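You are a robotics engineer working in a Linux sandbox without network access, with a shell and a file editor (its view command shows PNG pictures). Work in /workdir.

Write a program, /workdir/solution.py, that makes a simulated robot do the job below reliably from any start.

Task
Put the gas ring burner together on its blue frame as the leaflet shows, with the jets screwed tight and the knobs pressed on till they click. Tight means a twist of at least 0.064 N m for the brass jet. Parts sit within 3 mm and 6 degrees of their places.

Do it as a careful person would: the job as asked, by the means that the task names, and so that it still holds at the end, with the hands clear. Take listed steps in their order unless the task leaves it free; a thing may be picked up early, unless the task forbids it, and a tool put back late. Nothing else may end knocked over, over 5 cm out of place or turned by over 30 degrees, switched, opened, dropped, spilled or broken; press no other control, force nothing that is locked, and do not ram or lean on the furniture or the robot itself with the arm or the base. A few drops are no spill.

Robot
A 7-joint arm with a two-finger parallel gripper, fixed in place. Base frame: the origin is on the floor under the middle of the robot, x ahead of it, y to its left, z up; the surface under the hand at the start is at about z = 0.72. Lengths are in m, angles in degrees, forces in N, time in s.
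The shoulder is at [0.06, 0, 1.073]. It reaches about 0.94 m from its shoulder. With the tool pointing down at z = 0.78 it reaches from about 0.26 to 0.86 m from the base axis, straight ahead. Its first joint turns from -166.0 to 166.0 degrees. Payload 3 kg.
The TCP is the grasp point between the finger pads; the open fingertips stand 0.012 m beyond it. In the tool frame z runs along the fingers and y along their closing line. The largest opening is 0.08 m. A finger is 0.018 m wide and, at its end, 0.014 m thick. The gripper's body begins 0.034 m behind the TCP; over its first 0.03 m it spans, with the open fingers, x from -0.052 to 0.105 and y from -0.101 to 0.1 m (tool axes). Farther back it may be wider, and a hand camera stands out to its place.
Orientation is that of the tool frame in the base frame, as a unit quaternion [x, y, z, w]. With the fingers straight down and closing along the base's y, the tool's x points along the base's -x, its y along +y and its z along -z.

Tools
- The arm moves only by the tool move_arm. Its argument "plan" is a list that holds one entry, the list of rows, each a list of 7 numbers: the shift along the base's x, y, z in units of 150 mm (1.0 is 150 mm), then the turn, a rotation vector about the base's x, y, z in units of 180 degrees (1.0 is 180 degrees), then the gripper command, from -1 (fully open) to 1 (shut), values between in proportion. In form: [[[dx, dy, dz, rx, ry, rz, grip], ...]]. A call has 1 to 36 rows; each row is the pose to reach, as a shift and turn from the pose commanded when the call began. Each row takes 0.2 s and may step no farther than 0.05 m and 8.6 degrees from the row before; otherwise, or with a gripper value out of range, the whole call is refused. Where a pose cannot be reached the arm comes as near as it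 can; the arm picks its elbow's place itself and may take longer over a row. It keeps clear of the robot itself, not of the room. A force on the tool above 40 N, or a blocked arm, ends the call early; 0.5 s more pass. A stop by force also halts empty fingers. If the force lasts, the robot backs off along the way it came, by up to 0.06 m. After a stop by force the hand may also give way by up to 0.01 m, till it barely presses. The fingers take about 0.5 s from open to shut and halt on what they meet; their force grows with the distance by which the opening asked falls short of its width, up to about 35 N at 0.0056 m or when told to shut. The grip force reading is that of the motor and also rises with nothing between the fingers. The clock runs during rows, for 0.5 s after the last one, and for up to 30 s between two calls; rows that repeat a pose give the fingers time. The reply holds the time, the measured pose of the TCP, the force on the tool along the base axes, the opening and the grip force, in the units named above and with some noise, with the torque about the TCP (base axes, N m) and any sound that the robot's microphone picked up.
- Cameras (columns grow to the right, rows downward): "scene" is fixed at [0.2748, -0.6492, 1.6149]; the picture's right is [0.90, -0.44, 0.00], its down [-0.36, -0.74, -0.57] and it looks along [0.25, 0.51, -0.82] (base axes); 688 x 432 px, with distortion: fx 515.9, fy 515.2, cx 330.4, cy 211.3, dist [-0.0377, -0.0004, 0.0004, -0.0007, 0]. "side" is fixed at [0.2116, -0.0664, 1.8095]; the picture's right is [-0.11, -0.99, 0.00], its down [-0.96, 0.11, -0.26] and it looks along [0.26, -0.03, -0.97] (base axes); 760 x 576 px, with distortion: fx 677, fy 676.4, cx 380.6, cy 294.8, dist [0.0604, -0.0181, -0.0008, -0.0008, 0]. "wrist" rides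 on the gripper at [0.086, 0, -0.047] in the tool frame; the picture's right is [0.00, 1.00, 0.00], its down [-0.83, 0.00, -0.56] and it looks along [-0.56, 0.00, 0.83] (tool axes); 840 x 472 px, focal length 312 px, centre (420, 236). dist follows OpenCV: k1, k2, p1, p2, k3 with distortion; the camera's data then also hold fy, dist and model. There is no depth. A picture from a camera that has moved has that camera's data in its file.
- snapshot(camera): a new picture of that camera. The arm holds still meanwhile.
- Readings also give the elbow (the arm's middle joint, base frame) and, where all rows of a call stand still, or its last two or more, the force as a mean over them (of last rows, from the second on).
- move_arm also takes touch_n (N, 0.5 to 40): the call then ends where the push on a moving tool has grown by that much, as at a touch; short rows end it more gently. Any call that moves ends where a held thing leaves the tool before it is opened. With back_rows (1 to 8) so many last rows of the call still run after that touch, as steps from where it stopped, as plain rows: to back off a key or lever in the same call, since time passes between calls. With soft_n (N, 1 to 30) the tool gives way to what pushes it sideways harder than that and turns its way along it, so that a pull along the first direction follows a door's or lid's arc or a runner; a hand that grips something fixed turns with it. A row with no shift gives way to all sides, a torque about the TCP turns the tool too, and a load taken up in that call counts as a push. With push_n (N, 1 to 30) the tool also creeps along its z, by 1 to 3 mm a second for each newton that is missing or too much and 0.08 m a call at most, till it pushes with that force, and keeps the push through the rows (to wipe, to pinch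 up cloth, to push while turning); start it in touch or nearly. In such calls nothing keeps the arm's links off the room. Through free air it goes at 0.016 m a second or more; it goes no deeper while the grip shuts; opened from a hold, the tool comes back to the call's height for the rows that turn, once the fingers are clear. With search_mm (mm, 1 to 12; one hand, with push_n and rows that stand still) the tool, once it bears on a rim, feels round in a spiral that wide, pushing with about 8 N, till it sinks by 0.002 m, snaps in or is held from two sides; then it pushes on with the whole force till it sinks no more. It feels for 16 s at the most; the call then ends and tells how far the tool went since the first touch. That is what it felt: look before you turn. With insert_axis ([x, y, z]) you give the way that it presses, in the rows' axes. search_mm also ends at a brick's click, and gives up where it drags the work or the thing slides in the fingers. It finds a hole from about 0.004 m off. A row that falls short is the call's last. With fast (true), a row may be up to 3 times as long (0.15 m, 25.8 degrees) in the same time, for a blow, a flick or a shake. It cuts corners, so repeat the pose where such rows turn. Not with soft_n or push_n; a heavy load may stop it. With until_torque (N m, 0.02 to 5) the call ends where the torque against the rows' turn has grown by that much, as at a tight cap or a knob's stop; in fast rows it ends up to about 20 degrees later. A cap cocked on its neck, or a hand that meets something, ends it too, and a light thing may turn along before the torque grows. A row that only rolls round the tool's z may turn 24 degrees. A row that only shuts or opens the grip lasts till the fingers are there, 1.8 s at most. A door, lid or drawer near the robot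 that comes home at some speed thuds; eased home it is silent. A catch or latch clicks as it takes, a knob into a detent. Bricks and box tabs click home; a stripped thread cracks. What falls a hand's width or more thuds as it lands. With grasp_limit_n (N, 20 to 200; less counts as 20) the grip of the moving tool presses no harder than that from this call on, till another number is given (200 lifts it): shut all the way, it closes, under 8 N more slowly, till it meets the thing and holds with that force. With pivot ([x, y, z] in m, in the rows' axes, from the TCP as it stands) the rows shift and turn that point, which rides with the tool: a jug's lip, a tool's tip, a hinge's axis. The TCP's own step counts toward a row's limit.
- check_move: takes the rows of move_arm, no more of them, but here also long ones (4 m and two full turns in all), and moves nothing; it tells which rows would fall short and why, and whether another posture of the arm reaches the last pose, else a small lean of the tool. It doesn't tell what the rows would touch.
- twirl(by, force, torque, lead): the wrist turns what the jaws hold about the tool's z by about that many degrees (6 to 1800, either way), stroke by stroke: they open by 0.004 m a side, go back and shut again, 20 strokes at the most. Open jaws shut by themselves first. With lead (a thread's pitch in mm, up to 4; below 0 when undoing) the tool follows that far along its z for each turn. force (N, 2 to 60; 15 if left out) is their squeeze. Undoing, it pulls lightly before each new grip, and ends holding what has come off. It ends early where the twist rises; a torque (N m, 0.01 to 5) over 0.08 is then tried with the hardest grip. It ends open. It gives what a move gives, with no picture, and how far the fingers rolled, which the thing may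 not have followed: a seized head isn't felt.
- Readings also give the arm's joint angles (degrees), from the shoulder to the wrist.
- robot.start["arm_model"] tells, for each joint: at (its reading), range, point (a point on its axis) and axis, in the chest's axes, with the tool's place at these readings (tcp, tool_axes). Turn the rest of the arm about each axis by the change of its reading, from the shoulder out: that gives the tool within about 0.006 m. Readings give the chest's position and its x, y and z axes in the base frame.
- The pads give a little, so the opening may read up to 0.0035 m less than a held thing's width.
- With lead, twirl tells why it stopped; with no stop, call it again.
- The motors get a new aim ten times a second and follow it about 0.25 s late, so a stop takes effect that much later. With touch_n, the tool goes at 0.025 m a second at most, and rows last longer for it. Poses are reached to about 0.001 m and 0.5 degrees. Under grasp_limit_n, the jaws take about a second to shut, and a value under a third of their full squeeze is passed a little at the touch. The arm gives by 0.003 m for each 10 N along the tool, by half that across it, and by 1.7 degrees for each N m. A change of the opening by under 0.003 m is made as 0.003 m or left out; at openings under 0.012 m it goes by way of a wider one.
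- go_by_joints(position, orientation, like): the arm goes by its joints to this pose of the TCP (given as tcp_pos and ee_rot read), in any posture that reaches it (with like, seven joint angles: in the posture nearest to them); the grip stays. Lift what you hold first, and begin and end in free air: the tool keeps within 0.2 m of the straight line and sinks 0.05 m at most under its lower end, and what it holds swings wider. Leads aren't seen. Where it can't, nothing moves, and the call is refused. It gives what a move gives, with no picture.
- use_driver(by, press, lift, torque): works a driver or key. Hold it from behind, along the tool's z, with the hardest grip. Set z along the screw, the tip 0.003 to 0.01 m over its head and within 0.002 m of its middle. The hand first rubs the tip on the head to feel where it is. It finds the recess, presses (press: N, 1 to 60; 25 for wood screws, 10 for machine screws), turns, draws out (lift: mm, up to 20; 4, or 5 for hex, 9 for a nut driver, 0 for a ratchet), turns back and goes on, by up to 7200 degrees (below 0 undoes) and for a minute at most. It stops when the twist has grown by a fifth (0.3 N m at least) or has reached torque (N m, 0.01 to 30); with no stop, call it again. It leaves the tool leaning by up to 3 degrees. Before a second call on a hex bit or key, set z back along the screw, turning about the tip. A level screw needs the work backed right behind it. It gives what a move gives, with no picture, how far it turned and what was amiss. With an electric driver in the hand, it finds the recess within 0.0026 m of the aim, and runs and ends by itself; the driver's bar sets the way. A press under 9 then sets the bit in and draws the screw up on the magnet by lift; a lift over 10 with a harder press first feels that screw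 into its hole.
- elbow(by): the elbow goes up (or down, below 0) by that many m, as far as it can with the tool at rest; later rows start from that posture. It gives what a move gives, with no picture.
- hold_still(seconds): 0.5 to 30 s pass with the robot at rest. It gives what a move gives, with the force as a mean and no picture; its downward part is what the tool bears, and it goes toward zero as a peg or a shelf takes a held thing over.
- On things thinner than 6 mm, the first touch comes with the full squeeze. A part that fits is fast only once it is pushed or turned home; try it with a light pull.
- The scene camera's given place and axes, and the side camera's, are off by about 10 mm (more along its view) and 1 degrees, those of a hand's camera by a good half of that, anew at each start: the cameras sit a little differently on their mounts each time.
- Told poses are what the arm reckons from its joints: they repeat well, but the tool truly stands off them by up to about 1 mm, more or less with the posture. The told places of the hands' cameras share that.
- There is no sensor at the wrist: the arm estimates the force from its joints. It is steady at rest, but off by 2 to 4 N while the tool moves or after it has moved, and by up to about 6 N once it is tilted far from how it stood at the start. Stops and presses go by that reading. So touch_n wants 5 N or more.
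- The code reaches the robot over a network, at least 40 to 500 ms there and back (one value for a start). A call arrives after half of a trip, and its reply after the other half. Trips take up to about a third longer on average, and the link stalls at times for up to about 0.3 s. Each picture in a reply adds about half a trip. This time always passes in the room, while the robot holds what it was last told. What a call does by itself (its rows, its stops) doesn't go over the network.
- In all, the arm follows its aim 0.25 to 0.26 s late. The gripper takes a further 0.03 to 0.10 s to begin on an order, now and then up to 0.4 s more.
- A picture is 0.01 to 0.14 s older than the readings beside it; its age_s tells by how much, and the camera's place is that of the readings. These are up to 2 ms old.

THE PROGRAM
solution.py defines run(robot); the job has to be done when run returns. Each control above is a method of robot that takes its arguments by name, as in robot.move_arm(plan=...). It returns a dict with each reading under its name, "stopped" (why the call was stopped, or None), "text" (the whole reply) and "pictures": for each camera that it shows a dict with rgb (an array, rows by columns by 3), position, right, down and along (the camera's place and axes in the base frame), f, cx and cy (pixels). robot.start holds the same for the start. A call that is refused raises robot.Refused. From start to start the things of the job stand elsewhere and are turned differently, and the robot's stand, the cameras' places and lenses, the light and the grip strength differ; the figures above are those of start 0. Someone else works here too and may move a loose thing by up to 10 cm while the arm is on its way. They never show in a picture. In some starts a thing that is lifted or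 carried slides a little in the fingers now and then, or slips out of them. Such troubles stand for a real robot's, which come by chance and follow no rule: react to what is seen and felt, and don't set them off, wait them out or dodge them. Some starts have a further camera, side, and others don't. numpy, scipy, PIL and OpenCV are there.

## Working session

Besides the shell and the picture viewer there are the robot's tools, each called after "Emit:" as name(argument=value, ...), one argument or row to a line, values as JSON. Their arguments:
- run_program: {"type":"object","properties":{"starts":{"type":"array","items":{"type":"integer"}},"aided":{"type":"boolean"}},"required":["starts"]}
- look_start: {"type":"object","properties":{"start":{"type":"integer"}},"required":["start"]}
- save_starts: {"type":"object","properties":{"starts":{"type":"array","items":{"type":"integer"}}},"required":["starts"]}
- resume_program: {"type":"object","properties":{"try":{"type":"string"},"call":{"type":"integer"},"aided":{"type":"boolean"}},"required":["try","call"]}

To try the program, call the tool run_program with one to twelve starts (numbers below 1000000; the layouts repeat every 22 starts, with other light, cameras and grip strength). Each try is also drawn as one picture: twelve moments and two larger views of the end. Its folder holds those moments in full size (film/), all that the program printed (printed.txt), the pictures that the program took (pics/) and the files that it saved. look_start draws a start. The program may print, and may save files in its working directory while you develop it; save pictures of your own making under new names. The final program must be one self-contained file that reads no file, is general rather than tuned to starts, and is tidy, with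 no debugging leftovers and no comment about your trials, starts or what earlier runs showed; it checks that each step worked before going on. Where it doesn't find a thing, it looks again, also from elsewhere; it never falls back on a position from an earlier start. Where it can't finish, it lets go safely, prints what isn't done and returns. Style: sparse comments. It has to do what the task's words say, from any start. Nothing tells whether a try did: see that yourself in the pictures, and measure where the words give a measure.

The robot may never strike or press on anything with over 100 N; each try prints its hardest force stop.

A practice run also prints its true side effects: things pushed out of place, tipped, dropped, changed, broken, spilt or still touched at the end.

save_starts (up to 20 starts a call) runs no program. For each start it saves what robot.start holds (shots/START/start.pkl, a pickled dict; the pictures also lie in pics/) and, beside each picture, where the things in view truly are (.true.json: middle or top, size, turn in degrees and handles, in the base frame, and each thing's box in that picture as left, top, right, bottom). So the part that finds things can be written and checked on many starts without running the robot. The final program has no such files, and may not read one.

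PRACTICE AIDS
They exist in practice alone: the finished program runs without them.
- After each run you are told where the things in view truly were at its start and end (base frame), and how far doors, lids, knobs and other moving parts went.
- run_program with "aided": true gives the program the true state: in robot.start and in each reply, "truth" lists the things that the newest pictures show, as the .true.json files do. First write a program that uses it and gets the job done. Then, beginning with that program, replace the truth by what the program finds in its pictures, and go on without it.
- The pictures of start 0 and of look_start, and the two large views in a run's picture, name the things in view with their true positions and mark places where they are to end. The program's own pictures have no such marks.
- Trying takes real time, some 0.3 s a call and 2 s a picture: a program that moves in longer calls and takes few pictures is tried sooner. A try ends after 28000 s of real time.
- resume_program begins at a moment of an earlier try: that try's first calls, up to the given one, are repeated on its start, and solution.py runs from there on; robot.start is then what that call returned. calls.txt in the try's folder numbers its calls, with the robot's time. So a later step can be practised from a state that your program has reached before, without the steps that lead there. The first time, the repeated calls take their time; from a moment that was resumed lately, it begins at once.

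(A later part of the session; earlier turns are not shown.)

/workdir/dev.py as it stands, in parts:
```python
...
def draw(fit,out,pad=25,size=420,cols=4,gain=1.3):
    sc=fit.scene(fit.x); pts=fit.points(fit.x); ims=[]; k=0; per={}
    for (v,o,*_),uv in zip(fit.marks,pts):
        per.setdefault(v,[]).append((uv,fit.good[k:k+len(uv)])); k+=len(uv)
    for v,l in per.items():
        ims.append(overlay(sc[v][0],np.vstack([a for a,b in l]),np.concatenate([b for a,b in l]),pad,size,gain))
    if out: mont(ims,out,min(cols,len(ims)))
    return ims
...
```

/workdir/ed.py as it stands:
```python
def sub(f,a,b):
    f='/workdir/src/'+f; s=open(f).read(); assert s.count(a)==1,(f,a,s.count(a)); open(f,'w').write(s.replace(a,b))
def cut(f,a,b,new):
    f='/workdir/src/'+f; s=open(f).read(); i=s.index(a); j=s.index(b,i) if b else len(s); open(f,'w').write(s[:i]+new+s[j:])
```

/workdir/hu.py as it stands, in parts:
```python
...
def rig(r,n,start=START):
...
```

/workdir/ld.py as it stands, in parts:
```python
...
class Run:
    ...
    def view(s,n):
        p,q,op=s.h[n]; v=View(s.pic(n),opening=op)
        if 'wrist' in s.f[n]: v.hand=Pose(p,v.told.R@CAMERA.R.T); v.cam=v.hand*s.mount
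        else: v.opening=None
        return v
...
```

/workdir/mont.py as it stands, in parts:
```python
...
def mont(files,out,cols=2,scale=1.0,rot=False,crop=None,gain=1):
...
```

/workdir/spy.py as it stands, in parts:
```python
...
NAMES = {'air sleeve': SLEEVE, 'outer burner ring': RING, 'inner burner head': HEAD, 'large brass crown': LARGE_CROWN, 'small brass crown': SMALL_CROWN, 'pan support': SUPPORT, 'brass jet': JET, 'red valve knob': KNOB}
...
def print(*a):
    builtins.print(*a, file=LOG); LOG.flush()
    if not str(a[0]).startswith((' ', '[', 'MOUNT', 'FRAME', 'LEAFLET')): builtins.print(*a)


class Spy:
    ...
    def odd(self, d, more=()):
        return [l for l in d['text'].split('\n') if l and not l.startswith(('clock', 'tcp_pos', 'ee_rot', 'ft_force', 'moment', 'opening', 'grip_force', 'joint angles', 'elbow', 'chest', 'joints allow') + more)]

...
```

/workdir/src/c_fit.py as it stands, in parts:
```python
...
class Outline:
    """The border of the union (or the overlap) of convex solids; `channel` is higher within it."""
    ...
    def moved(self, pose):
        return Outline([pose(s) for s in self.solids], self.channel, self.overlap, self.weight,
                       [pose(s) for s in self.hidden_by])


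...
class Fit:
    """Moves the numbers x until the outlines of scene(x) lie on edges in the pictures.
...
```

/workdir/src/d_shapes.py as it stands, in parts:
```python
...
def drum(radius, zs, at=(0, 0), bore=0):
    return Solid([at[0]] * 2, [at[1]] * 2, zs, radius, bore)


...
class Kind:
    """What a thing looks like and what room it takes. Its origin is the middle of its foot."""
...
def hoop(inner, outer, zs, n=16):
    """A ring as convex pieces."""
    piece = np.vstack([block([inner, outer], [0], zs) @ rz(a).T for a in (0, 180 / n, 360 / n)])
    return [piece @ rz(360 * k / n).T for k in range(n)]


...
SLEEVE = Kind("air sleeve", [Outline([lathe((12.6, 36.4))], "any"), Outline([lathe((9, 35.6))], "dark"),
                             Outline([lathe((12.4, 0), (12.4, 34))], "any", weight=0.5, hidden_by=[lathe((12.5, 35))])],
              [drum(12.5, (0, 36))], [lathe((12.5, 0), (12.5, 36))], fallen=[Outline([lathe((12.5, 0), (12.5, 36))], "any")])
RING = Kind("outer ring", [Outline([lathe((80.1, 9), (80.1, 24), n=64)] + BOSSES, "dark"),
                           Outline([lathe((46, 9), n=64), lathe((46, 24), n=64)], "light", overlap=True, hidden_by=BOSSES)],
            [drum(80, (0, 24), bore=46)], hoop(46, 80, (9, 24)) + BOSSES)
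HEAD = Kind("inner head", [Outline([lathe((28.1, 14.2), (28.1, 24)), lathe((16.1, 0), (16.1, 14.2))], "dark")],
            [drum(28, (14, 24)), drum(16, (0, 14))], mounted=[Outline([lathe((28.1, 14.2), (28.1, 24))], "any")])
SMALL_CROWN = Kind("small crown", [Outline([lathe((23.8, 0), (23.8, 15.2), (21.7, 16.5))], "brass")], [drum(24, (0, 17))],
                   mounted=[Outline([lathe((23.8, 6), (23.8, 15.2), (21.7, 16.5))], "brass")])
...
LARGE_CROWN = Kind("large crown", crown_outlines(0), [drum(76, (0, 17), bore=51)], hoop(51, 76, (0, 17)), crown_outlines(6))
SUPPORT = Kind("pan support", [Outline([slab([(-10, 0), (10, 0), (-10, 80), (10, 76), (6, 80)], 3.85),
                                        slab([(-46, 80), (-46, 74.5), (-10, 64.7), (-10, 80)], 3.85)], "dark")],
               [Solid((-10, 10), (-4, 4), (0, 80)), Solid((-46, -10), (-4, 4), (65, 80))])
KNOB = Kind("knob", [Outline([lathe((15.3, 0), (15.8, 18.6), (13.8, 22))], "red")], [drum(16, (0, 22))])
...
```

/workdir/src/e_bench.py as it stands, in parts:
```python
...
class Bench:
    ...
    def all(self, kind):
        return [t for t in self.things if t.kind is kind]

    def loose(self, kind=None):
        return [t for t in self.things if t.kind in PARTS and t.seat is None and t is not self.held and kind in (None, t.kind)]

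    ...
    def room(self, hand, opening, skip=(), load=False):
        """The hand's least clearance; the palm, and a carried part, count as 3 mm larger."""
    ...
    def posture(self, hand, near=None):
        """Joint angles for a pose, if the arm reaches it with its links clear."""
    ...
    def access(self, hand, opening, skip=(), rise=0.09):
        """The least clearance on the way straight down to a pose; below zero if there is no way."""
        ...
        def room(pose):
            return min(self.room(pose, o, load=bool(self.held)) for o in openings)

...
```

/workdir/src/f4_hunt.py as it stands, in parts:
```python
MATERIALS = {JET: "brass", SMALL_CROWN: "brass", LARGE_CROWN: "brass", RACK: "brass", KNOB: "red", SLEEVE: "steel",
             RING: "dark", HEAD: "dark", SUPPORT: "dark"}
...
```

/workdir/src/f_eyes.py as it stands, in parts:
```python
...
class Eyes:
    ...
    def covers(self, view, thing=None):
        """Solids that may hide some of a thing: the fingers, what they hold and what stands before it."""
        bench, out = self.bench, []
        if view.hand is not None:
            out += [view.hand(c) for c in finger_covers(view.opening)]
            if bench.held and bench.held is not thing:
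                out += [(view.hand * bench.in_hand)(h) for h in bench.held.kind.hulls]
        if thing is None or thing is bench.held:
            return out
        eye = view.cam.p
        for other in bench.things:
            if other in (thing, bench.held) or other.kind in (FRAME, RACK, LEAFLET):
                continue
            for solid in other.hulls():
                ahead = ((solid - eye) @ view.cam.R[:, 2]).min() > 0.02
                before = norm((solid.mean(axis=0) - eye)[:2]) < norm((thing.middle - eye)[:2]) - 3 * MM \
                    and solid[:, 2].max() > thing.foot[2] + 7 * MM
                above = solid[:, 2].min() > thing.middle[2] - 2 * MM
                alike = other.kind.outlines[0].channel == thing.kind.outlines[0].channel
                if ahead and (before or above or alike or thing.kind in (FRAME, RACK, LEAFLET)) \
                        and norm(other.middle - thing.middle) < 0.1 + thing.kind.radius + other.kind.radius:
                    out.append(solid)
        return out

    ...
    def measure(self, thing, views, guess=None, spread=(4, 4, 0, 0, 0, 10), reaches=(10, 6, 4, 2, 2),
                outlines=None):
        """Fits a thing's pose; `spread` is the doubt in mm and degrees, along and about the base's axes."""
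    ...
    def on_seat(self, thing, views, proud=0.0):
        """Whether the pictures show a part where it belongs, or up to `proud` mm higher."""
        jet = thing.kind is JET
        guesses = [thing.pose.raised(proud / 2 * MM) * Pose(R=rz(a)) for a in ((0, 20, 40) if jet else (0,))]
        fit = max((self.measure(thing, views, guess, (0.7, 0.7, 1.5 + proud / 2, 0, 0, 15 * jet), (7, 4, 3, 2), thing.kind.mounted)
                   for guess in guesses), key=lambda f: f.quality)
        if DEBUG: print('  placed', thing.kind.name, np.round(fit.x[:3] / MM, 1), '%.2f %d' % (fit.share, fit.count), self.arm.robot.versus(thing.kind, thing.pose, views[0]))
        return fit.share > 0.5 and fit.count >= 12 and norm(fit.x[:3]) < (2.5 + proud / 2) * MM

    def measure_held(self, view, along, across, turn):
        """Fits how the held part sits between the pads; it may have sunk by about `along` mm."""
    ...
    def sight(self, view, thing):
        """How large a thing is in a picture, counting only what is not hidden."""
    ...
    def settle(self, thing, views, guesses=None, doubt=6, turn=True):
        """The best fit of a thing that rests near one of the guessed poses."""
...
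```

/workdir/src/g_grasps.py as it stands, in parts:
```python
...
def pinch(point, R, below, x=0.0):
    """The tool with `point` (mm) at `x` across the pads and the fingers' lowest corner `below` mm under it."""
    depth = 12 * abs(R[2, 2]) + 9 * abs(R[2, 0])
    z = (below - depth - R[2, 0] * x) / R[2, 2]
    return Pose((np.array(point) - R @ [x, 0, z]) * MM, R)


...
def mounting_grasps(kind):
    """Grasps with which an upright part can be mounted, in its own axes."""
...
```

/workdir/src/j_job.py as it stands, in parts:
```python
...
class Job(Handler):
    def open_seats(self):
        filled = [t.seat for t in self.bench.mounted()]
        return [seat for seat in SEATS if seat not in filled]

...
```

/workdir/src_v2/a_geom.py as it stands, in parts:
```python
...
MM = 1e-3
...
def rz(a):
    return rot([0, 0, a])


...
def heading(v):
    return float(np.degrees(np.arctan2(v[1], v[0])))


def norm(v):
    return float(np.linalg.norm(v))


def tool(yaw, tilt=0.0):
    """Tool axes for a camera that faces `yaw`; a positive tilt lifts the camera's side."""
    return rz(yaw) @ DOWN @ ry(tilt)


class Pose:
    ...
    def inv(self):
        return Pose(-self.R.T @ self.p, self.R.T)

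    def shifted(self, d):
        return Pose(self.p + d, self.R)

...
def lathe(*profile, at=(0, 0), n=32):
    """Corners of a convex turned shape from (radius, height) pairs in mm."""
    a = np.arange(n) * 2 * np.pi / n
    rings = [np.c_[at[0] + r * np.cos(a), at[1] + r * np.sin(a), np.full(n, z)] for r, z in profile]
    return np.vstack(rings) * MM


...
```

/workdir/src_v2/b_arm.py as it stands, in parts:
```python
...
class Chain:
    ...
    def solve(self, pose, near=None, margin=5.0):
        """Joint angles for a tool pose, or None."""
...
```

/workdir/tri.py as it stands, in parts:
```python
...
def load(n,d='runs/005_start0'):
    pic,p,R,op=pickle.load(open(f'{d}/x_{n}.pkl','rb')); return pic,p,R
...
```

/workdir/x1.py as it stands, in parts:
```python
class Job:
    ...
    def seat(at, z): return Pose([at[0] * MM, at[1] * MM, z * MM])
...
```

```bash
cd /workdir; sed -i "s/'elbow', 'chest', 'joints allow') + more/'elbow', 'chest', 'joints allow', 'stops so far') + more/" spy.py; grep -vE "stops so far|^   tw|  frame|sits badly" runs/018_start24/log.txt | awk '/tilt -10 roll 0 grip 44.0/{f=1} f' | head -24 | cut -c1-200; grep -B3 -A1 "hardest at 40" runs/018_start24/texts.txt | head -5 | cut -c1-500
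```

```text
  shut 8.1 of 8.0 tilt -10 roll 0 grip 44.0 off [-0.2 -0.2  0.2]
  held [-0.2 -0.   0. ] 0.94/0.20 [-0.  -0.1  0.1] 0.93/0.20 [-1.2  0.3 -0.4] 1.00/0.28 pic 431 TRUE [ 0.9 -0.1 -0.2] tilt 0/0 yaw 0
MOVED #434 pan support [[0.371, -0.388, 0.736]] -> [0.378, -0.396, 0.73] 64
  inspect pan support [1.1 4.4 0. ] share 0.26 n 23 err 0.16 pic 436 TRUE [-22.3  -2.7 -30. ] tilt 64/0 yaw -2
  again 0.25
Trying again: the pan support is not where it was
  hint pan support [ 0.394 -0.417  0.723] 2.9
   best share 0.97
   best share 0.97
  hint pan support [ 0.514 -0.243  0.723] 1.6
   best share 0.32
  hint pan support [ 0.556 -0.126  0.735] 2.2
   best share 0.33
  hint pan support [ 0.397 -0.423  0.723] 2.0
   best share 0.95
   best share 0.96
  hint pan support [ 0.556 -0.237  0.735] 2.7
   best share 0.31
  hint pan support [ 0.397 -0.42   0.723] 2.0
   best share 0.95
   best share 0.95
  hint pan support [ 0.607 -0.087  0.723] 2.3
   best share 0.51
  hint pan support [ 0.397 -0.429  0.723] 2.0
#376 move_arm {'plan': 3}
   clock: 981.6 | tcp_pos: [0.6482, -0.2433, 0.817] | ee_rot: [-0.003, 1.0, 0.003, 0.0] | ft_force: [0.6, -0.9, -2.0] | mean force: [0.83, -0.5, -1.94] | moment: [-0.06, 0.13, 0.31] | opening: 0.0251 | grip_force: 43.9 | joint angles: [-26.6, 35.9, 4.2, 107.2, -3.7, 37.1, -20.5]
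#377 move_arm {'plan': 5, 'touch_n': 7}
   clock: 983.1 | tcp_pos: [0.649, -0.2428, 0.8072] | ee_rot: [-0.001, 1.0, -0.001, 0.0] | ft_force: [-0.6, -0.7, -0.9] | moment: [0.01, -0.08, 0.11] | opening: 0.0254 | grip_force: 44.0 | joint angles: [-26.1, 37.0, 3.8, 106.9, -4.0, 36.2, -19.9] | stops so far: 1, the hardest at 40 N | stopped in row 5: the force on the tool passed its limit at 40 N (the readings are from after the stop); the commanded pose is now the measured one
#378 move_arm {'plan': 1}
```

```bash
cd /workdir; grep -vE "stops so far|^   tw|  frame" runs/018_start22/log.txt | awk '/\] outer ring/{f=1} f' | head -44 | cut -c1-170; for s in 22 25 29 32; do grep -m1 "hardest at" runs/018_start$s/texts.txt | sed -E 's/ee_rot.*joint angles//' | cut -c1-330; grep -m1 -B1 "hardest at" runs/018_start$s/texts.txt | head -1; done
```

```text
[775 s, call 248] outer ring
  bosses 0.0 -0.85 next -0.17 n 36
  ring 0.96 pic 255 TRUE [-0.3 -0.2  0.2] tilt 0/0 yaw 0
MOVED #256 outer burner ring [[0.579, 0.082, 0.732]] -> [0.531, 0.008, 0.732] 0
  inspect outer ring [2.4 0.3 0. ] share 0.07 n 28 err 0.53 pic 257 TRUE [-90.9 -15.2   0.2] tilt 0/0 yaw 1
  again 0.02
Trying again: the outer ring is not where it was
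  hint outer ring [0.548 0.072 0.726] 3.0
  bosses 44.0 -0.10 next -0.09 n 11
  bosses 146.0 -0.10 next -0.10 n 3
  bosses 86.0 -0.30 next -0.12 n 41
  bosses 58.0 -0.31 next -0.12 n 40
   best share 0.97
  hunted outer ring [0.53  0.006 0.732] low 0.0 0.96/0.34 n 1093 pic 271 TRUE [ 0.2 -0.4  0.2] tilt 0/0 yaw 4
[819 s, call 271] outer ring
  bosses 4.0 -0.85 next -0.18 n 38
  ring 0.95 pic 278 TRUE [ 0.2 -0.5  0.2] tilt 0/0 yaw 0
  inspect outer ring [ 0.  -0.3  0. ] share 0.93 n 383 err 0.43 pic 280 TRUE [-0.3 -0.   0.2] tilt 0/0 yaw 0
  close [0.3 0.2 0. ] 0.90 272 sight 6.0 pic 282 TRUE [-0.6 -0.   0.2] tilt 0/0 yaw 0
  shut 34.8 of 34.0 tilt 0 roll 0 grip 43.9 off [ 0.8 -0.2  0.4]
  held [ 0.4  0.  -0.1] 0.33/0.45 [0.4 0.3 0.1] 0.33/0.44 [ 1.   0.9 -1. ] 0.35/0.47 pic 287 TRUE [-0.3  0.1 -5.8] tilt 0/0 yaw 2
  down 10.5 True [-1.4  1.6 -2.9]
  held [ 0.1 -0.  -0. ] 0.24/0.57 [0.  3.6 0.2] 0.31/0.51 [-0.   3.7  0.5] 0.30/0.51 pic 292 TRUE [-0.4  0.6 -4.8] tilt 3/0 yaw 2
  down 10.1 True [-1.6  2.2 -3.2]
  held [ 0.2  0.  -0.2] 0.23/0.56 [ 0.1  3.7 -0.2] 0.32/0.57 [-0.2  3.   0.8] 0.33/0.55 pic 297 TRUE [ 0.2  0.7 -4.7] tilt 4/0 yaw 2
  down 15.2 True [-1.4  1.1 -3.3]
  held [0.7 0.  0.1] 0.32/0.55 [0.7 0.7 0.6] 0.31/0.49 [ 1.3 -0.6 -0.8] 0.34/0.48 pic 302 TRUE [-0.1  0.2 -6.2] tilt 0/0 yaw 2
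  down 6.2 True [-1.2  1.7 -5. ]
  held [ 0.8 -0.   0.2] 0.32/0.53 [0.7 1.5 0.7] 0.30/0.51 [ 1.5  0.6 -0.8] 0.33/0.43 pic 307 TRUE [ 0.2  0.7 -5.9] tilt 0/0 yaw 2
  down 14.1 True [-0.9  3.4 -2.3]
  held [ 1.  -0.   0.3] 0.34/0.57 [ 0.7 -0.5  0.9] 0.35/0.54 [ 1.8 -2.6 -1.1] 0.31/0.38 pic 312 TRUE [-0.2  0.8 -6.1] tilt 1/0 yaw 2
  down 10.8 True [-0.3  1.9 -2.2]
  held [ 0.2  0.  -0.2] 0.25/0.57 [0.1 3.6 0.1] 0.33/0.58 [0.1 2.3 0.4] 0.30/0.58 pic 317 TRUE [ 0.5  0.3 -5.4] tilt 3/0 yaw 2
  down 10.3 True [-0.4  4.3 -2.8]
  held [ 0.2  0.  -0.2] 0.24/0.60 [0.1 3.6 0.1] 0.30/0.52 [ 0.2  1.9 -0. ] 0.33/0.57 pic 322 TRUE [-0.1  0.9 -4.9] tilt 3/0 yaw 2
  down 11.4 True [-0.4  2.4 -4.4]
Trying again: the outer ring does not go in
  held [ 0.1  0.  -0.1] 0.26/0.53 [ 0.3  5.4 -3.2] 0.76/0.28 [ 1.   5.5 -3.2] 0.83/0.29 pic 327 TRUE [ 0.6  0.8 -5.1] tilt 3/0 yaw 1
  placed air sleeve [-0.5 -0.   0.1] 0.99 181 pic 334 TRUE [-0.1  0.6  0.2] tilt 0/0
  placed air sleeve [ 0.3 -0.1  0.5] 0.97 176 pic 334 TRUE [ 0.4 -0.7  0.2] tilt 0/0
  placed air sleeve [-0.5 -0.2  0.3] 0.99 175 pic 334 TRUE [-0.5 -0.3  0.2] tilt 0/0
[908 s, call 334] outer ring
  bosses 2.0 -0.74 next -0.13 n 33
  ring 0.96 pic 341 TRUE [0.1 0.3 0.2] tilt 0/0 yaw 1
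   clock: 1192.0 | tcp_pos: [0.5215, -0.1452, 0.7887] | : [-15.6, 22.3, -1.5, 139.3, 1.9, 18.4, -1.2] | heard: snap | stops so far: 1, the hardest at 56 N | stopped in row 14: the force on the tool passed its limit at 56 N (the readings are from after the stop); the commanded pose is now the measured one
#489 move_arm {'plan': 16, 'touch_n': 38}
   clock: 1155.7 | tcp_pos: [0.4714, 0.3381, 0.7888] | : [35.9, 27.3, 3.1, 129.5, -3.4, 23.5, 2.3] | heard: snap | stops so far: 1, the hardest at 48 N | stopped in row 13: the force on the tool passed its limit at 48 N (the readings are from after the stop); the commanded pose is now the measured one
#445 move_arm {'plan': 16, 'touch_n': 38}
   clock: 1177.0 | tcp_pos: [0.5924, 0.215, 0.7882] | : [27.3, 31.9, -4.9, 120.7, 5.8, 27.7, -4.0] | heard: snap | stops so far: 1, the hardest at 42 N | stopped in row 14: the force on the tool passed its limit at 42 N (the readings are from after the stop); the commanded pose is now the measured one
#436 move_arm {'plan': 16, 'touch_n': 38}
   clock: 1196.4 | tcp_pos: [0.5227, -0.1163, 0.7893] | : [-8.9, 21.7, -4.3, 140.5, 5.8, 17.9, -4.7] | heard: snap | stops so far: 1, the hardest at 61 N | stopped in row 13: the force on the tool passed its limit at 61 N (the readings are from after the stop); the commanded pose is now the measured one
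#425 move_arm {'plan': 16, 'touch_n': 38}
```

```bash
cd /workdir; python - <<'E'
from ed import *
cut('d_shapes.py','SMALL_CROWN = Kind(','SUPPORT = Kind(','''SMALL_CROWN = Kind("small crown", [Outline([lathe((23.8, 0), (23.8, 15.2), (21.7, 16.5))], "warm")], [drum(24, (0, 17))],
                   mounted=[Outline([lathe((23.8, 13), (23.8, 15.2), (21.7, 16.5))], "warm")])
LARGE_CROWN = Kind("large crown", [Outline([lathe((76.2, 0), (76.2, 13.3), (73, 17), n=64)], "warm"),
                                   Outline([lathe((51.2, 0), n=64), lathe((51.2, 13.3), n=64), lathe((54, 17), n=64)], "cool",
                                           overlap=True)],
                   [drum(76, (0, 17), bore=51)], hoop(51, 76, (0, 17)), [Outline([lathe((76.2, 13.3), (73, 17), n=64)], "warm")])
''')
sub('f_eyes.py','alike = other.kind.outlines[0].channel == thing.kind.outlines[0].channel','alike = MATERIALS[other.kind] == MATERIALS.get(thing.kind)')
sub('f_eyes.py','''        return fit.share > 0.5 and fit.count >= 12 and norm(fit.x[:3]) < (2.5 + proud / 2) * MM''','''        return fit.share > 0.5 and fit.count >= 12 and norm(fit.x[:2]) < 3.2 * MM and abs(fit.x[2]) < (2.5 + proud / 2) * MM''')
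E
cat > t4.py <<'E'
from hu import *
import re,glob
res={}
for d in sorted(glob.glob('runs/018_start*')):
    r=Run(d[5:]); L=open(d+'/log.txt').read(); L='\n'.join(l for l in L.split('\n') if not l.startswith('  ~'))
    for kind in (SMALL_CROWN,LARGE_CROWN):
      chs=('brass','warm')
      for tilt,n in re.findall(r'shut 2[3-6].\d of 25.0 tilt (-?\d+) roll.*\n  held .* pic (\d+)',L) if kind is LARGE_CROWN else []:
            n=int(n); job=rig(r,n); b=job.bench; v=r.view(n)
            T=[t for t in job.arm.robot.truth if NAMES.get(t['name']) is kind]
            if not T or not b.all(kind): continue
            b.held=b.all(kind)[0]; c=np.array(T[0]['centre'])
            b.in_hand=min([pinch((0,63.7,11),tool(y,int(tilt)),3.4).inv() for y in (0,180)],key=lambda h:norm((v.hand*h).p-c))
            if norm((v.hand*b.in_hand).p-c)>.02: continue
            for ch in chs:
                kind.outlines[0].channel=ch; kind.outlines[1].channel={'brass':'no brass','warm':'cool','any':'any'}[ch]
                f=job.eyes.measure_held(v,4,.4,1)
                res.setdefault((kind.name,'held',ch),[]).append([f.share,f.x[0]/MM,f.x[2]/MM,f.x[4]])
      for n in re.findall(r'inspect %s .* pic (\d+)'%kind.name,L)[:1]:
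        for n in (int(n),int(n)+2):
            if n not in r.f: continue
            job=rig(r,n); b=job.bench; v=r.view(n); t=b.all(kind)[0]
            T=[t for t in job.arm.robot.truth if NAMES.get(t['name']) is kind]
            if not T or norm(T[0]['centre']-t.middle)>.005: continue
            for ch in chs:
                kind.outlines[0].channel=ch
                if kind is LARGE_CROWN: kind.outlines[1].channel={'brass':'no brass','warm':'cool','any':'any'}[ch]
                f=job.eyes.settle(t,[v]); e=(f.pose.p-T[0]['centre'])@rz(heading(v.hand.R[:,1])-90)/MM
                res.setdefault((kind.name,'table',ch),[]).append([f.share,e[0],e[1],f.error])
for k,a in res.items():
    a=np.array(a); print(k,len(a),'share',np.percentile(a[:,0],[0,10,50]).round(2),*[np.percentile(a[:,i],[0,10,50,90,100]).round(1) for i in (1,2,3)])
E
OMP_NUM_THREADS=1 python t4.py 2>&1 | grep -v Warn; grep -n '"brass"\|no brass' src/*.py | cut -c1-150
```

```text
('small crown', 'table', 'brass') 20 share [0.82 0.86 0.99] [-0.5  0.1  0.6  1.2  1.7] [-1.2 -0.2  0.4  0.7  0.8] [0.3 0.3 0.4 0.5 0.6]
('small crown', 'table', 'warm') 20 share [0.9  0.94 0.97] [-0.4  0.1  0.7  1.3  1.7] [-1.1 -0.2  0.4  0.7  0.9] [0.3 0.3 0.4 0.5 0.6]
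('large crown', 'held', 'brass') 10 share [0.5  0.53 0.62] [-0.4 -0.3 -0.2 -0.1  0.1] [-0.1 -0.1  0.3  1.2  1.2] [-0.6 -0.4 -0.1  0.3  0.3]
('large crown', 'held', 'warm') 10 share [0.63 0.66 0.71] [-0.3 -0.3 -0.1  0.   0. ] [-0.9 -0.5  0.2  0.6  1.2] [-0.8 -0.6 -0.2  0.2  0.2]
('large crown', 'table', 'brass') 19 share [0.55 0.58 0.67] [-0.7 -0.5  0.4  1.3  1.7] [-1.  -0.8  0.5  1.3  1.4] [0.4 0.5 0.6 0.7 0.7]
('large crown', 'table', 'warm') 19 share [0.52 0.54 0.64] [-0.7 -0.4  0.5  1.3  1.5] [-1.3 -0.9  0.8  1.4  1.5] [0.3 0.5 0.6 0.7 0.7]
src/c_fit.py:32:                                    "brass": 0.4 * r - b, "no brass": b - 0.4 * r}[name]
src/d_shapes.py:90:JET = Kind("jet", [Outline([lathe((7.8, 0), (7.8, 10), n=6), lathe((6.2, 9), (6.2, 12.5), (3, 17.1), n=16)], "brass")],
src/d_shapes.py:117:             + [Outline([lathe((9, 30.8), (9, 34.1), at=at), lathe((3.5, 34), (3.5, 45), (2.8, 46), at=at, n=16)], "brass")
src/f2_maps.py:16:    if name == "brass":
src/f3_search.py:4:PATCHES = {RING: ("dark", 22, 48, 78), LARGE_CROWN: ("brass", 14, 53, 74), HEAD: ("dark", 20, 0, 26),
src/f3_search.py:5:           SMALL_CROWN: ("brass", 12, 0, 22), KNOB: ("red", 14, 0, 14), JET: ("brass", 7, 0, 6)}
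src/f3_search.py:24:            layer, turns = self.lay("brass", 8), np.arange(0, 180, 10)
src/f4_hunt.py:3:MATERIALS = {JET: "brass", SMALL_CROWN: "brass", LARGE_CROWN: "brass", RACK: "brass", KNOB: "red", SLEEVE: "steel",
src/f4_hunt.py:5:FITTINGS = {"brass": [lathe((10, 22), (10, 37), at=at, n=8) for at in STUDS] + [lathe((10, 30), (10, 47), at=at, n=8) for at in STEMS
src/f4_hunt.py:41:            share = np.maximum(share, blot(view, bench.frame.hulls())) * (1 - blue) * (1 - tint(view, "brass"))
```

```bash
cd /workdir; cat > t5.py <<'E'
from hu import *
r=Run('018_start24'); job=rig(r,422,pickle.load(open('shots/24/start.pkl','rb'))); b=job.bench
t=b.loose(SUPPORT)[0]; seat=job.open_seats()[0]; print(t.pose.p,t.pose.yaw,seat.pose.yaw)
for g in mounting_grasps(SUPPORT)[::2]:
    h=t.pose*g.hand; k=b.frame.pose*seat.pose*g.hand
    print(round(heading(g.hand.R[:,1])-90),round(np.degrees(np.arcsin(g.hand.R[2,0]))),'%.1f %.1f'%(b.access(h,g.gap)/MM,b.access(k,.011,[t])/MM),*[(lambda q:None if q is None else q.round(0))(b.chain.solve(x,margin=-30)) for x in (h,k)],'%.1f'%(b.room(k,.011,[t])/MM), b.posture(k) is not None)
E
OMP_NUM_THREADS=1 python t5.py
```

```text
[ 0.7201 -0.4832  0.728 ] 18.177715037833668 -135.0
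0 0 -1000.0 12.2 None [-26.  29.   0. 121.  -0.  30. 109.] 12.2 True
0 -10 2.0 -1000.0 [-38.  73.   0.  43.  10.  59. -61.] [-24.  30.   0. 118. -16.  37. 124.] 13.4 False
0 10 -1000.0 10.7 None [-26.  28.   0. 123.  21.  28.  90.] 10.7 True
0 -20 -1000.0 -1000.0 [-39.  67.   0.  55.  22.  49. -71.] [-22.  31.   0. 114. -26.  46. 133.] 12.9 False
0 20 -1000.0 10.7 None [-27.  28.   0. 122.  41.  30.  71.] 10.7 True
0 -30 -1000.0 -1000.0 [-40.  64.   0.  61.  38.  44. -84.] [ -19.   34.    0.  109.  -33.   56. -221.] -5.0 False
0 30 -1000.0 11.9 None [-30.  28.   0. 121.  56.  35.  57.] 11.9 True
0 -40 -1000.0 -1000.0 [-41.  64.   0.  64.  54.  43. -97.] [ -16.   38.    0.  104.  -38.   66. -216.] -8.4 False
0 42 -1000.0 14.2 None [-34.  30.   0. 120.  69.  45.  44.] 14.2 True
-180 0 -1000.0 12.2 None [-26.  29.   0. 121.  -0.  30. -71.] 12.2 True
-180 -10 -1000.0 10.7 None [-26.  28.   0. 123.  21.  28. -90.] 10.7 True
-180 10 -1000.0 13.4 [-38.  73.   0.  43.  10.  59. 119.] [-24.  30.   0. 118. -16.  37. -56.] 13.4 True
-180 -20 -1000.0 10.7 None [ -27.   28.    0.  122.   41.   30. -109.] 10.7 True
-180 20 -1000.0 14.1 [-39.  67.   0.  55.  22.  49. 109.] [-22.  31.   0. 114. -26.  46. -47.] 14.1 True
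-180 -30 -1000.0 11.9 None [ -30.   29.    0.  121.   56.   35. -123.] 11.9 True
-180 30 -1000.0 13.9 [-40.  64.   0.  61.  38.  44.  96.] [-19.  34.   0. 109. -33.  56. -41.] 13.9 True
-180 -40 -1000.0 13.8 None [ -33.   30.    0.  120.   67.   43. -134.] 13.8 True
-180 42 -1000.0 8.0 [-41.  64.   0.  65.  57.  43.  80.] [-15.  39.   0. 103. -39.  68. -36.] 8.0 True
```

```bash
cd /workdir; grep -A1 -E "^#(43[0-5]) " runs/018_start24/texts.txt | sed -E 's/\| joint angles.*\] \|/|/; s/stops so far[^|]*//' | cut -c1-330; python ld.py 018_start24 431 436 -c 2 -s 1.2
```

```text
#430 move_arm {'plan': 17}
   clock: 1070.1 | tcp_pos: [0.4034, -0.4265, 0.8128] | ee_rot: [0.431, 0.898, -0.036, 0.078] | ft_force: [1.1, 0.2, -0.8] | mean force: [0.98, -0.2, -0.6] | moment: [-0.01, 0.13, -0.01] | opening: 0.0081 | grip_force: 44.0 | 
#431 snapshot {'camera': 'wrist'}
   taken
#432 move_arm {'plan': 6, 'touch_n': 7}
   clock: 1072.0 | tcp_pos: [0.4022, -0.4268, 0.7935] | ee_rot: [0.431, 0.898, -0.037, 0.079] | ft_force: [2.7, 0.5, -0.3] | mean force: [2.62, 0.52, -0.41] | moment: [-0.03, 0.43, 0.02] | opening: 0.0081 | grip_force: 43.8 | 
#433 move_arm {'plan': 1}
   clock: 1073.0 | tcp_pos: [0.4023, -0.4268, 0.7936] | ee_rot: [0.431, 0.898, -0.037, 0.079] | ft_force: [3.1, 0.4, 0.2] | mean force: [2.97, 0.45, 0.2] | moment: [-0.02, 0.44, 0.03] | opening: 0.02 | grip_force: 0.0 | 
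#434 move_arm {'plan': 5}
   clock: 1074.6 | tcp_pos: [0.402, -0.4266, 0.8333] | ee_rot: [0.431, 0.898, -0.036, 0.078] | ft_force: [-0.5, 1.3, 1.8] | mean force: [-0.62, 0.78, 1.64] | moment: [-0.18, -0.07, -0.07] | opening: 0.02 | grip_force: 0.1 | 
#435 move_arm {'plan': 4}
   clock: 1076.1 | tcp_pos: [0.403, -0.4273, 0.8608] | ee_rot: [0.433, 0.901, -0.004, 0.0] | ft_force: [0.4, 1.3, 0.5] | mean force: [0.39, 1.13, 0.65] | moment: [-0.21, 0.14, -0.06] | opening: 0.023 | grip_force: 0.0 | 
```

View /workdir/v/m.png

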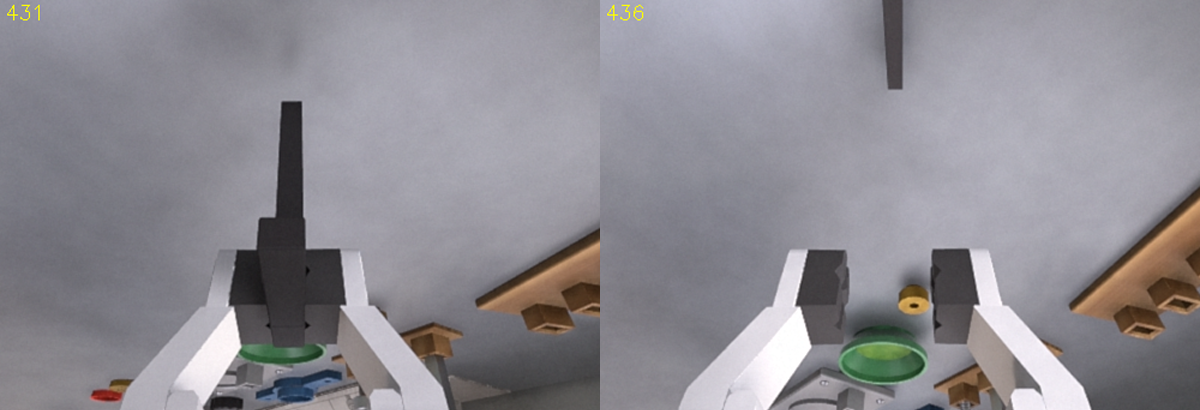

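```bash
cd /workdir; cat > t1.py <<'E'
from hu import *
import re
ims=[]; kind=LARGE_CROWN
for run in ('018_start22','018_start27','018_start30'):
    r=Run(run); L=open(r.d+'/log.txt').read(); n=int(re.findall(r'inspect large crown .* pic (\d+)',L)[0])
    job=rig(r,n); b=job.bench; t=b.all(kind)[0]
    for k in (n,n+2):
        f=job.eyes.settle(t,[r.view(k)]); print(f.share); ims+=draw(f,None,size=640)
mont(ims[:4],'/workdir/v/m.png',2,1)
E
python t1.py
```

```text
0.6481069042316259
0.6414565826330533
0.7661469933184856
0.5609756097560976
0.811816192560175
0.6349206349206349
```

View /workdir/v/m.png

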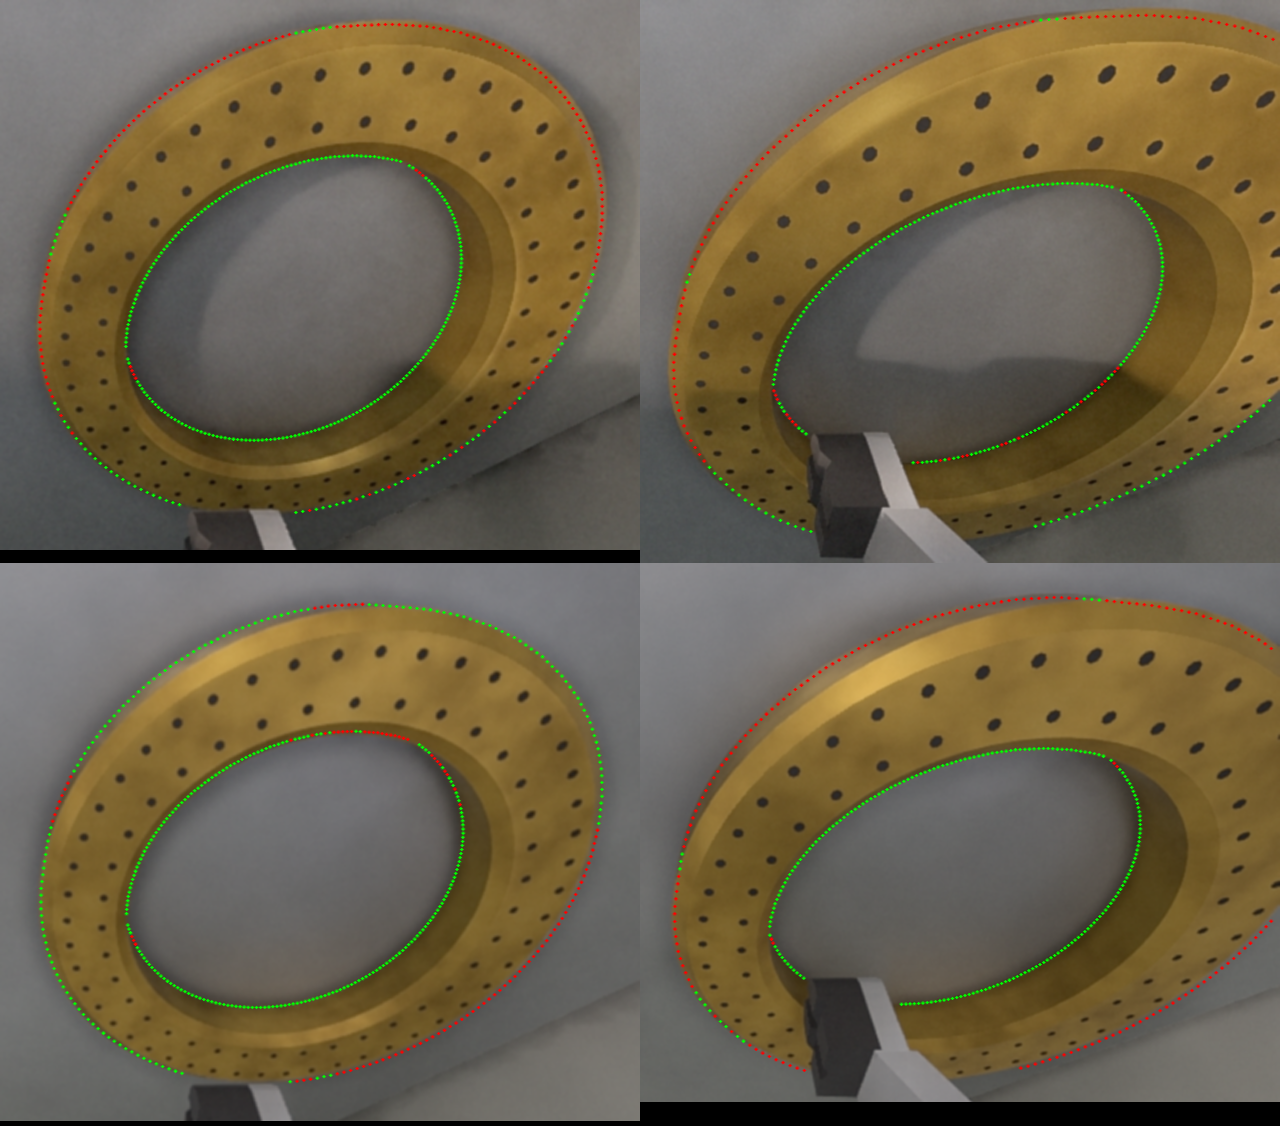

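```bash
cd /workdir; cat > t6.py <<'E'
from hu import *
import re,glob
for kind in (LARGE_CROWN,SMALL_CROWN):
  items=[]
  for d in sorted(glob.glob('runs/018_start*')):
    r=Run(d[5:]); L=open(d+'/log.txt').read()
    for n in re.findall(r'inspect %s .* share [01].[5-9,0].* pic (\d+)'%kind.name,L)[:1]:
        n=int(n); job=rig(r,n); b=job.bench; t=b.all(kind)[0]; vs=[r.view(k) for k in (n,n+2) if k in r.f]
        f=job.eyes.settle(t,vs)
        if f.share>.5: items.append((f.pose,vs,[job.eyes.covers(v,t) for v in vs]))
  for ch,hc in (('warm','cool'),('brass','no brass')):
    def scene(x):
        s=x[:8]
        O=[Outline([lathe((s[0],0),(s[1],s[2]),(s[3],s[4]),n=64)],ch)]
        if kind is LARGE_CROWN: O+=[Outline([lathe((s[5],0),n=64),lathe((s[6],s[7]),n=64),lathe((54,17),n=64)],hc,overlap=True)]
        return [(v,v.cam,[o.moved(p.shifted([x[8+2*i],x[9+2*i],0])) for o in O],c) for i,(p,vs,cs) in enumerate(items) for v,c in zip(vs,cs)]
    x0=[76.2,76.2,13.3,73,17,51.2,51.2,13.3] if kind is LARGE_CROWN else [23.8,23.8,15.2,21.7,16.5,0,0,0]
    f=Fit(scene,x0+[0]*2*len(items),[1,1,1,2,.5,1,1,1]+[.002]*2*len(items),(4,3,2,2,2,2))
    print(kind.name,ch,len(items),f.x[:8].round(2),'%.2f %.2f'%(f.share,f.error))
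E
OMP_NUM_THREADS=1 python t6.py
```

```text
large crown warm 8 [76.63 76.77 13.01 71.77 16.99 51.23 51.04 13.44] 0.91 0.47
large crown brass 8 [76.4  76.52 13.47 71.8  17.07 51.14 50.92 13.78] 0.92 0.47
small crown warm 10 [23.82 24.03 14.78 20.63 16.67  0.    0.    0.  ] 0.97 0.39
small crown brass 10 [23.81 24.04 14.76 20.64 16.47  0.    0.    0.  ] 0.97 0.40
```

```bash
cd /workdir; python - <<'E'
from ed import *
cut('d_shapes.py','SMALL_CROWN = Kind(','SUPPORT = Kind(','''SMALL_CROWN = Kind("small crown", [Outline([lathe((23.8, 0), (24, 14.8), (20.6, 16.7))], "warm")], [drum(24, (0, 17))],
                   mounted=[Outline([lathe((24, 13), (24, 14.8), (20.6, 16.7))], "warm")])
LARGE_CROWN = Kind("large crown", [Outline([lathe((76.6, 0), (76.7, 13), (71.8, 17), n=64)], "warm"),
                                   Outline([lathe((51.2, 0), n=64), lathe((51.1, 13.4), n=64), lathe((54, 17), n=64)], "cool",
                                           overlap=True)],
                   [drum(76.5, (0, 17), bore=51)], hoop(51, 76.5, (0, 17)), [Outline([lathe((76.7, 13), (71.8, 17), n=64)], "warm")])
''')
sub('c_fit.py',''', "no brass": b - 0.4 * r}''','}')
E
cat > st3.py <<'E'
"""share statistics: python st3.py RUN"""
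import re,glob,sys,numpy as np
res={}
for d in sorted(sum((glob.glob('runs/%s_start*'%a) for a in sys.argv[1:]),[])):
    kind=None
    for l in open(d+'/log.txt'):
        m=re.match(r'  inspect (.*?) \[.* share (\S+) .*tilt (\d+)/',l)
        if m: kind=m[1]+('' if int(m[3])<20 else ' lying'); res.setdefault((kind,'inspect'),[]).append(float(m[2]))
        m=re.match(r'  close \[.*\] (\S+) ',l)
        if m: res.setdefault((kind,'close'),[]).append(float(m[1]))
        if l.startswith('  held'): res.setdefault((kind,'held'),[]).append(max(map(float,re.findall(r'\] ([\d.]+)/',l))))
        m=re.match(r'  placed (.*?) \[.*\] ([\d.]+) \d+ pic',l)
        if m: res.setdefault((m[1],'placed'),[]).append(float(m[2]))
for k in sorted({k for k,_ in res}): print('%-18s'%k,*['%s %s(%d)'%(w,' '.join('%.2f'%x for x in np.percentile(res[k,w],[0,10,50])),len(res[k,w])) for w in ('inspect','close','held','placed') if (k,w) in res],sep=' | ')
E
python st3.py 018; OMP_NUM_THREADS=1 python t4.py 2>&1 | grep -v brass | cut -c1-60
```

```text
Traceback (most recent call last):
  File "/workdir/t4.py", line 17, in <module>
    f=job.eyes.measure_held(v,4,.4,1)
  File "<string>", line 1280, in measure_held
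  File "<string>", line 365, in __init__
  File "<string>", line 401, in step
  File "<string>", line 339, in find_edges
  File "<string>", line 256, in channelTraceback (most recent call last):
  File "/workdir/st3.py", line 10, in <module>
    if m: res.setdefault((kind,'close'),[]).append(float(m[1]))
                                                   ~~~~~^^^^^^
ValueError: could not convert string to float: 'tilt'
```

```bash
cd /workdir; sed -i "s/m=re.match(r'  close \\\\\[.\*\\\\\] (\\\\S+) ',l)/m=re.match(r'  close \\\\[.*?\\\\] (\\\\S+) ',l)/" st3.py; python st3.py 018; sed -i "s/chs=('brass','warm')/chs=('warm',)/" t4.py;  OMP_NUM_THREADS=1 python t4.py 2>&1 | cut -c1-160
```

```text
air sleeve         | inspect 0.00 0.84 0.92(33) | close 0.61 0.73 0.83(32) | held 0.80 0.86 0.96(31) | placed 0.87 0.94 0.97(33)
air sleeve lying   | inspect 0.64 0.64 0.66(2) | close 0.53 0.57 0.72(2) | held 0.79 0.79 0.79(1)
inner head         | inspect 1.00 1.00 1.00(10) | close 0.97 1.00 1.00(10) | held 0.54 0.56 0.62(10) | placed 0.74 0.82 0.97(23)
jet                | inspect 1.00 1.00 1.00(34) | close 0.99 1.00 1.00(34) | held 0.93 0.98 1.00(34) | placed 0.96 0.98 1.00(64)
jet lying          | inspect 0.90 0.96 1.00(51) | close 0.66 0.74 0.96(50) | held 0.57 0.83 1.00(49)
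knob               | inspect 0.77 0.81 0.85(19) | close 0.59 0.62 0.69(19) | held 0.63 0.71 0.77(18) | placed 0.75 0.77 0.82(18)
knob lying         | inspect 0.78 0.78 0.78(1) | close 0.75 0.75 0.75(1) | held 0.70 0.70 0.70(1)
large crown        | inspect 0.02 0.47 0.72(15) | close 0.00 0.13 0.59(13) | held 0.52 0.53 0.62(10) | placed 0.40 0.46 0.53(71)
outer ring         | inspect 0.07 0.89 0.92(12) | close 0.66 0.75 0.90(11) | held 0.31 0.33 0.85(22) | placed 0.70 0.71 0.78(20)
pan support        | inspect 0.74 0.80 0.84(43) | close 0.70 0.75 0.80(43) | held 0.72 0.84 0.91(43) | placed 0.27 0.58 0.78(231)
pan support lying  | inspect 0.26 0.26 0.26(1)
small crown        | inspect 0.00 0.32 0.97(28) | close 0.39 0.83 0.99(23) | held 0.65 0.74 0.84(30) | placed 0.00 0.00 0.67(56)
('small crown', 'table', 'warm') 20 share [0.91 0.95 0.98] [-0.4  0.1  0.7  1.4  1.8] [-1.1 -0.2  0.4  0.8  0.9] [0.2 0.2 0.3 0.5 0.5]
('large crown', 'held', 'warm') 10 share [0.75 0.76 0.8 ] [-0.5 -0.4 -0.2 -0.1 -0.1] [-0.4 -0.3  0.4  0.8  1.5] [-0.6 -0.6 -0.1  0.1  0.2]
('large crown', 'table', 'warm') 19 share [0.54 0.81 0.95] [-0.4 -0.1  0.7  1.3  1.4] [-1.3 -1.   0.8  1.5  1.7] [0.3 0.3 0.4 0.7 0.7]
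```

```bash
cd /workdir; grep -h "placed pan support" runs/018*/log.txt | awk '{for(i=1;i<=NF;i++) if($i=="pic" && $(i-2)<0.6) print}' | head -8 | cut -c1-120; grep -l "placed pan support.* 0\.[2-4][0-9] " runs/018*/log.txt; cat > t1.py <<'E'
from hu import *
import re
ims=[]
r=Run('018_start30'); L=open(r.d+'/log.txt').read()
n=int(re.findall(r'of 56.0 tilt 0.*\n  held .* pic (\d+)',L)[0]); job=rig(r,n); b=job.bench; b.held=b.all(HEAD)[0]; b.in_hand=pinch((0,0,20),tool(0),6).inv()
f=job.eyes.measure_held(r.view(n),4,.4,1); print(f.share); ims+=draw(f,None,size=420)
n=int(re.findall(r'inspect knob .* pic (\d+)',L)[0]); job=rig(r,n); b=job.bench; t=max(b.loose(KNOB),key=lambda t:job.eyes.sight(r.view(n),t))
f=job.eyes.settle(t,[r.view(n+2)]); print(f.share); ims+=draw(f,None,size=420)
n=int(re.findall(r'placed outer ring .* pic (\d+)',L)[0]); job=rig(r,n+5); t=job.bench.all(RING)[0]
f=job.eyes.measure(t,[r.view(n)],None,(.7,.7,1.5,0,0,0),(7,4,3,2),RING.mounted); print(f.share); ims+=draw(f,None,size=420)
n=int(re.findall(r'inspect air sleeve .* pic (\d+) .*tilt 90',L)[0]); job=rig(r,n); b=job.bench; t=max(b.loose(SLEEVE),key=lambda t:job.eyes.sight(r.view(n),t))
f=job.eyes.settle(t,[r.view(n+2)]); print(f.share); ims+=draw(f,None,size=420)
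n=int(re.findall(r'placed pan support .* pic (\d+)',L)[-1]); job=rig(r,n); t=job.bench.all(SUPPORT)[0]
f=job.eyes.measure(t,[r.view(n-2),r.view(n)],None,(.7,.7,1.5,0,0,0),(7,4,3,2)); print(f.share); ims+=draw(f,None,size=420)
mont(ims,'/workdir/v/m.png',3,1)
E
python t1.py
```

```text
  placed pan support [ 0.7 -0.1 -0.3] 0.53 76 pic 600 TRUE [ 1.6 -1.2 -0. ] tilt 0/0 yaw -0
  placed pan support [ 0.5 -0.1 -0. ] 0.51 73 pic 674 TRUE [ 1.6 -1.1 -0. ] tilt 0/0 yaw -0
  placed pan support [ 0.8  0.2 -0.4] 0.51 73 pic 749 TRUE [ 1.6 -1.1 -0. ] tilt 0/0 yaw -0
  placed pan support [ 0.8 -0.3  0.1] 0.53 77 pic 848 TRUE [ 1.6 -0.9 -0. ] tilt 0/0 yaw -0
  placed pan support [ 0.8  0.  -0.5] 0.53 76 pic 922 TRUE [ 1.7 -1.  -0. ] tilt 0/0 yaw -0
  placed pan support [ 0.7  0.1 -0.6] 0.52 74 pic 997 TRUE [ 1.6 -0.9 -0. ] tilt 0/0 yaw -0
  placed pan support [-0.5  0.3  0.3] 0.32 23 pic 409 TRUE [-0.6 -0.   0.1] tilt 0/0 yaw 0
  placed pan support [ 0.5  0.5 -0.1] 0.59 92 pic 450 TRUE [-0.1 -0.9  0.1] tilt 0/0 yaw 0
runs/018_start25/log.txt
runs/018_start30/log.txt
0.4945054945054945
0.6866666666666666
0.8123456790123457Traceback (most recent call last):
  File "/workdir/t1.py", line 12, in <module>
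    f=job.eyes.settle(t,[r.view(n+2)]); print(f.share); ims+=draw(f,None,size=420)
                         ~~~~~~^^^^^
  File "/workdir/ld.py", line 15, in view
    p,q,op=s.h[n]; v=View(s.pic(n),opening=op)
           ~~~^^^
KeyError: 282
```

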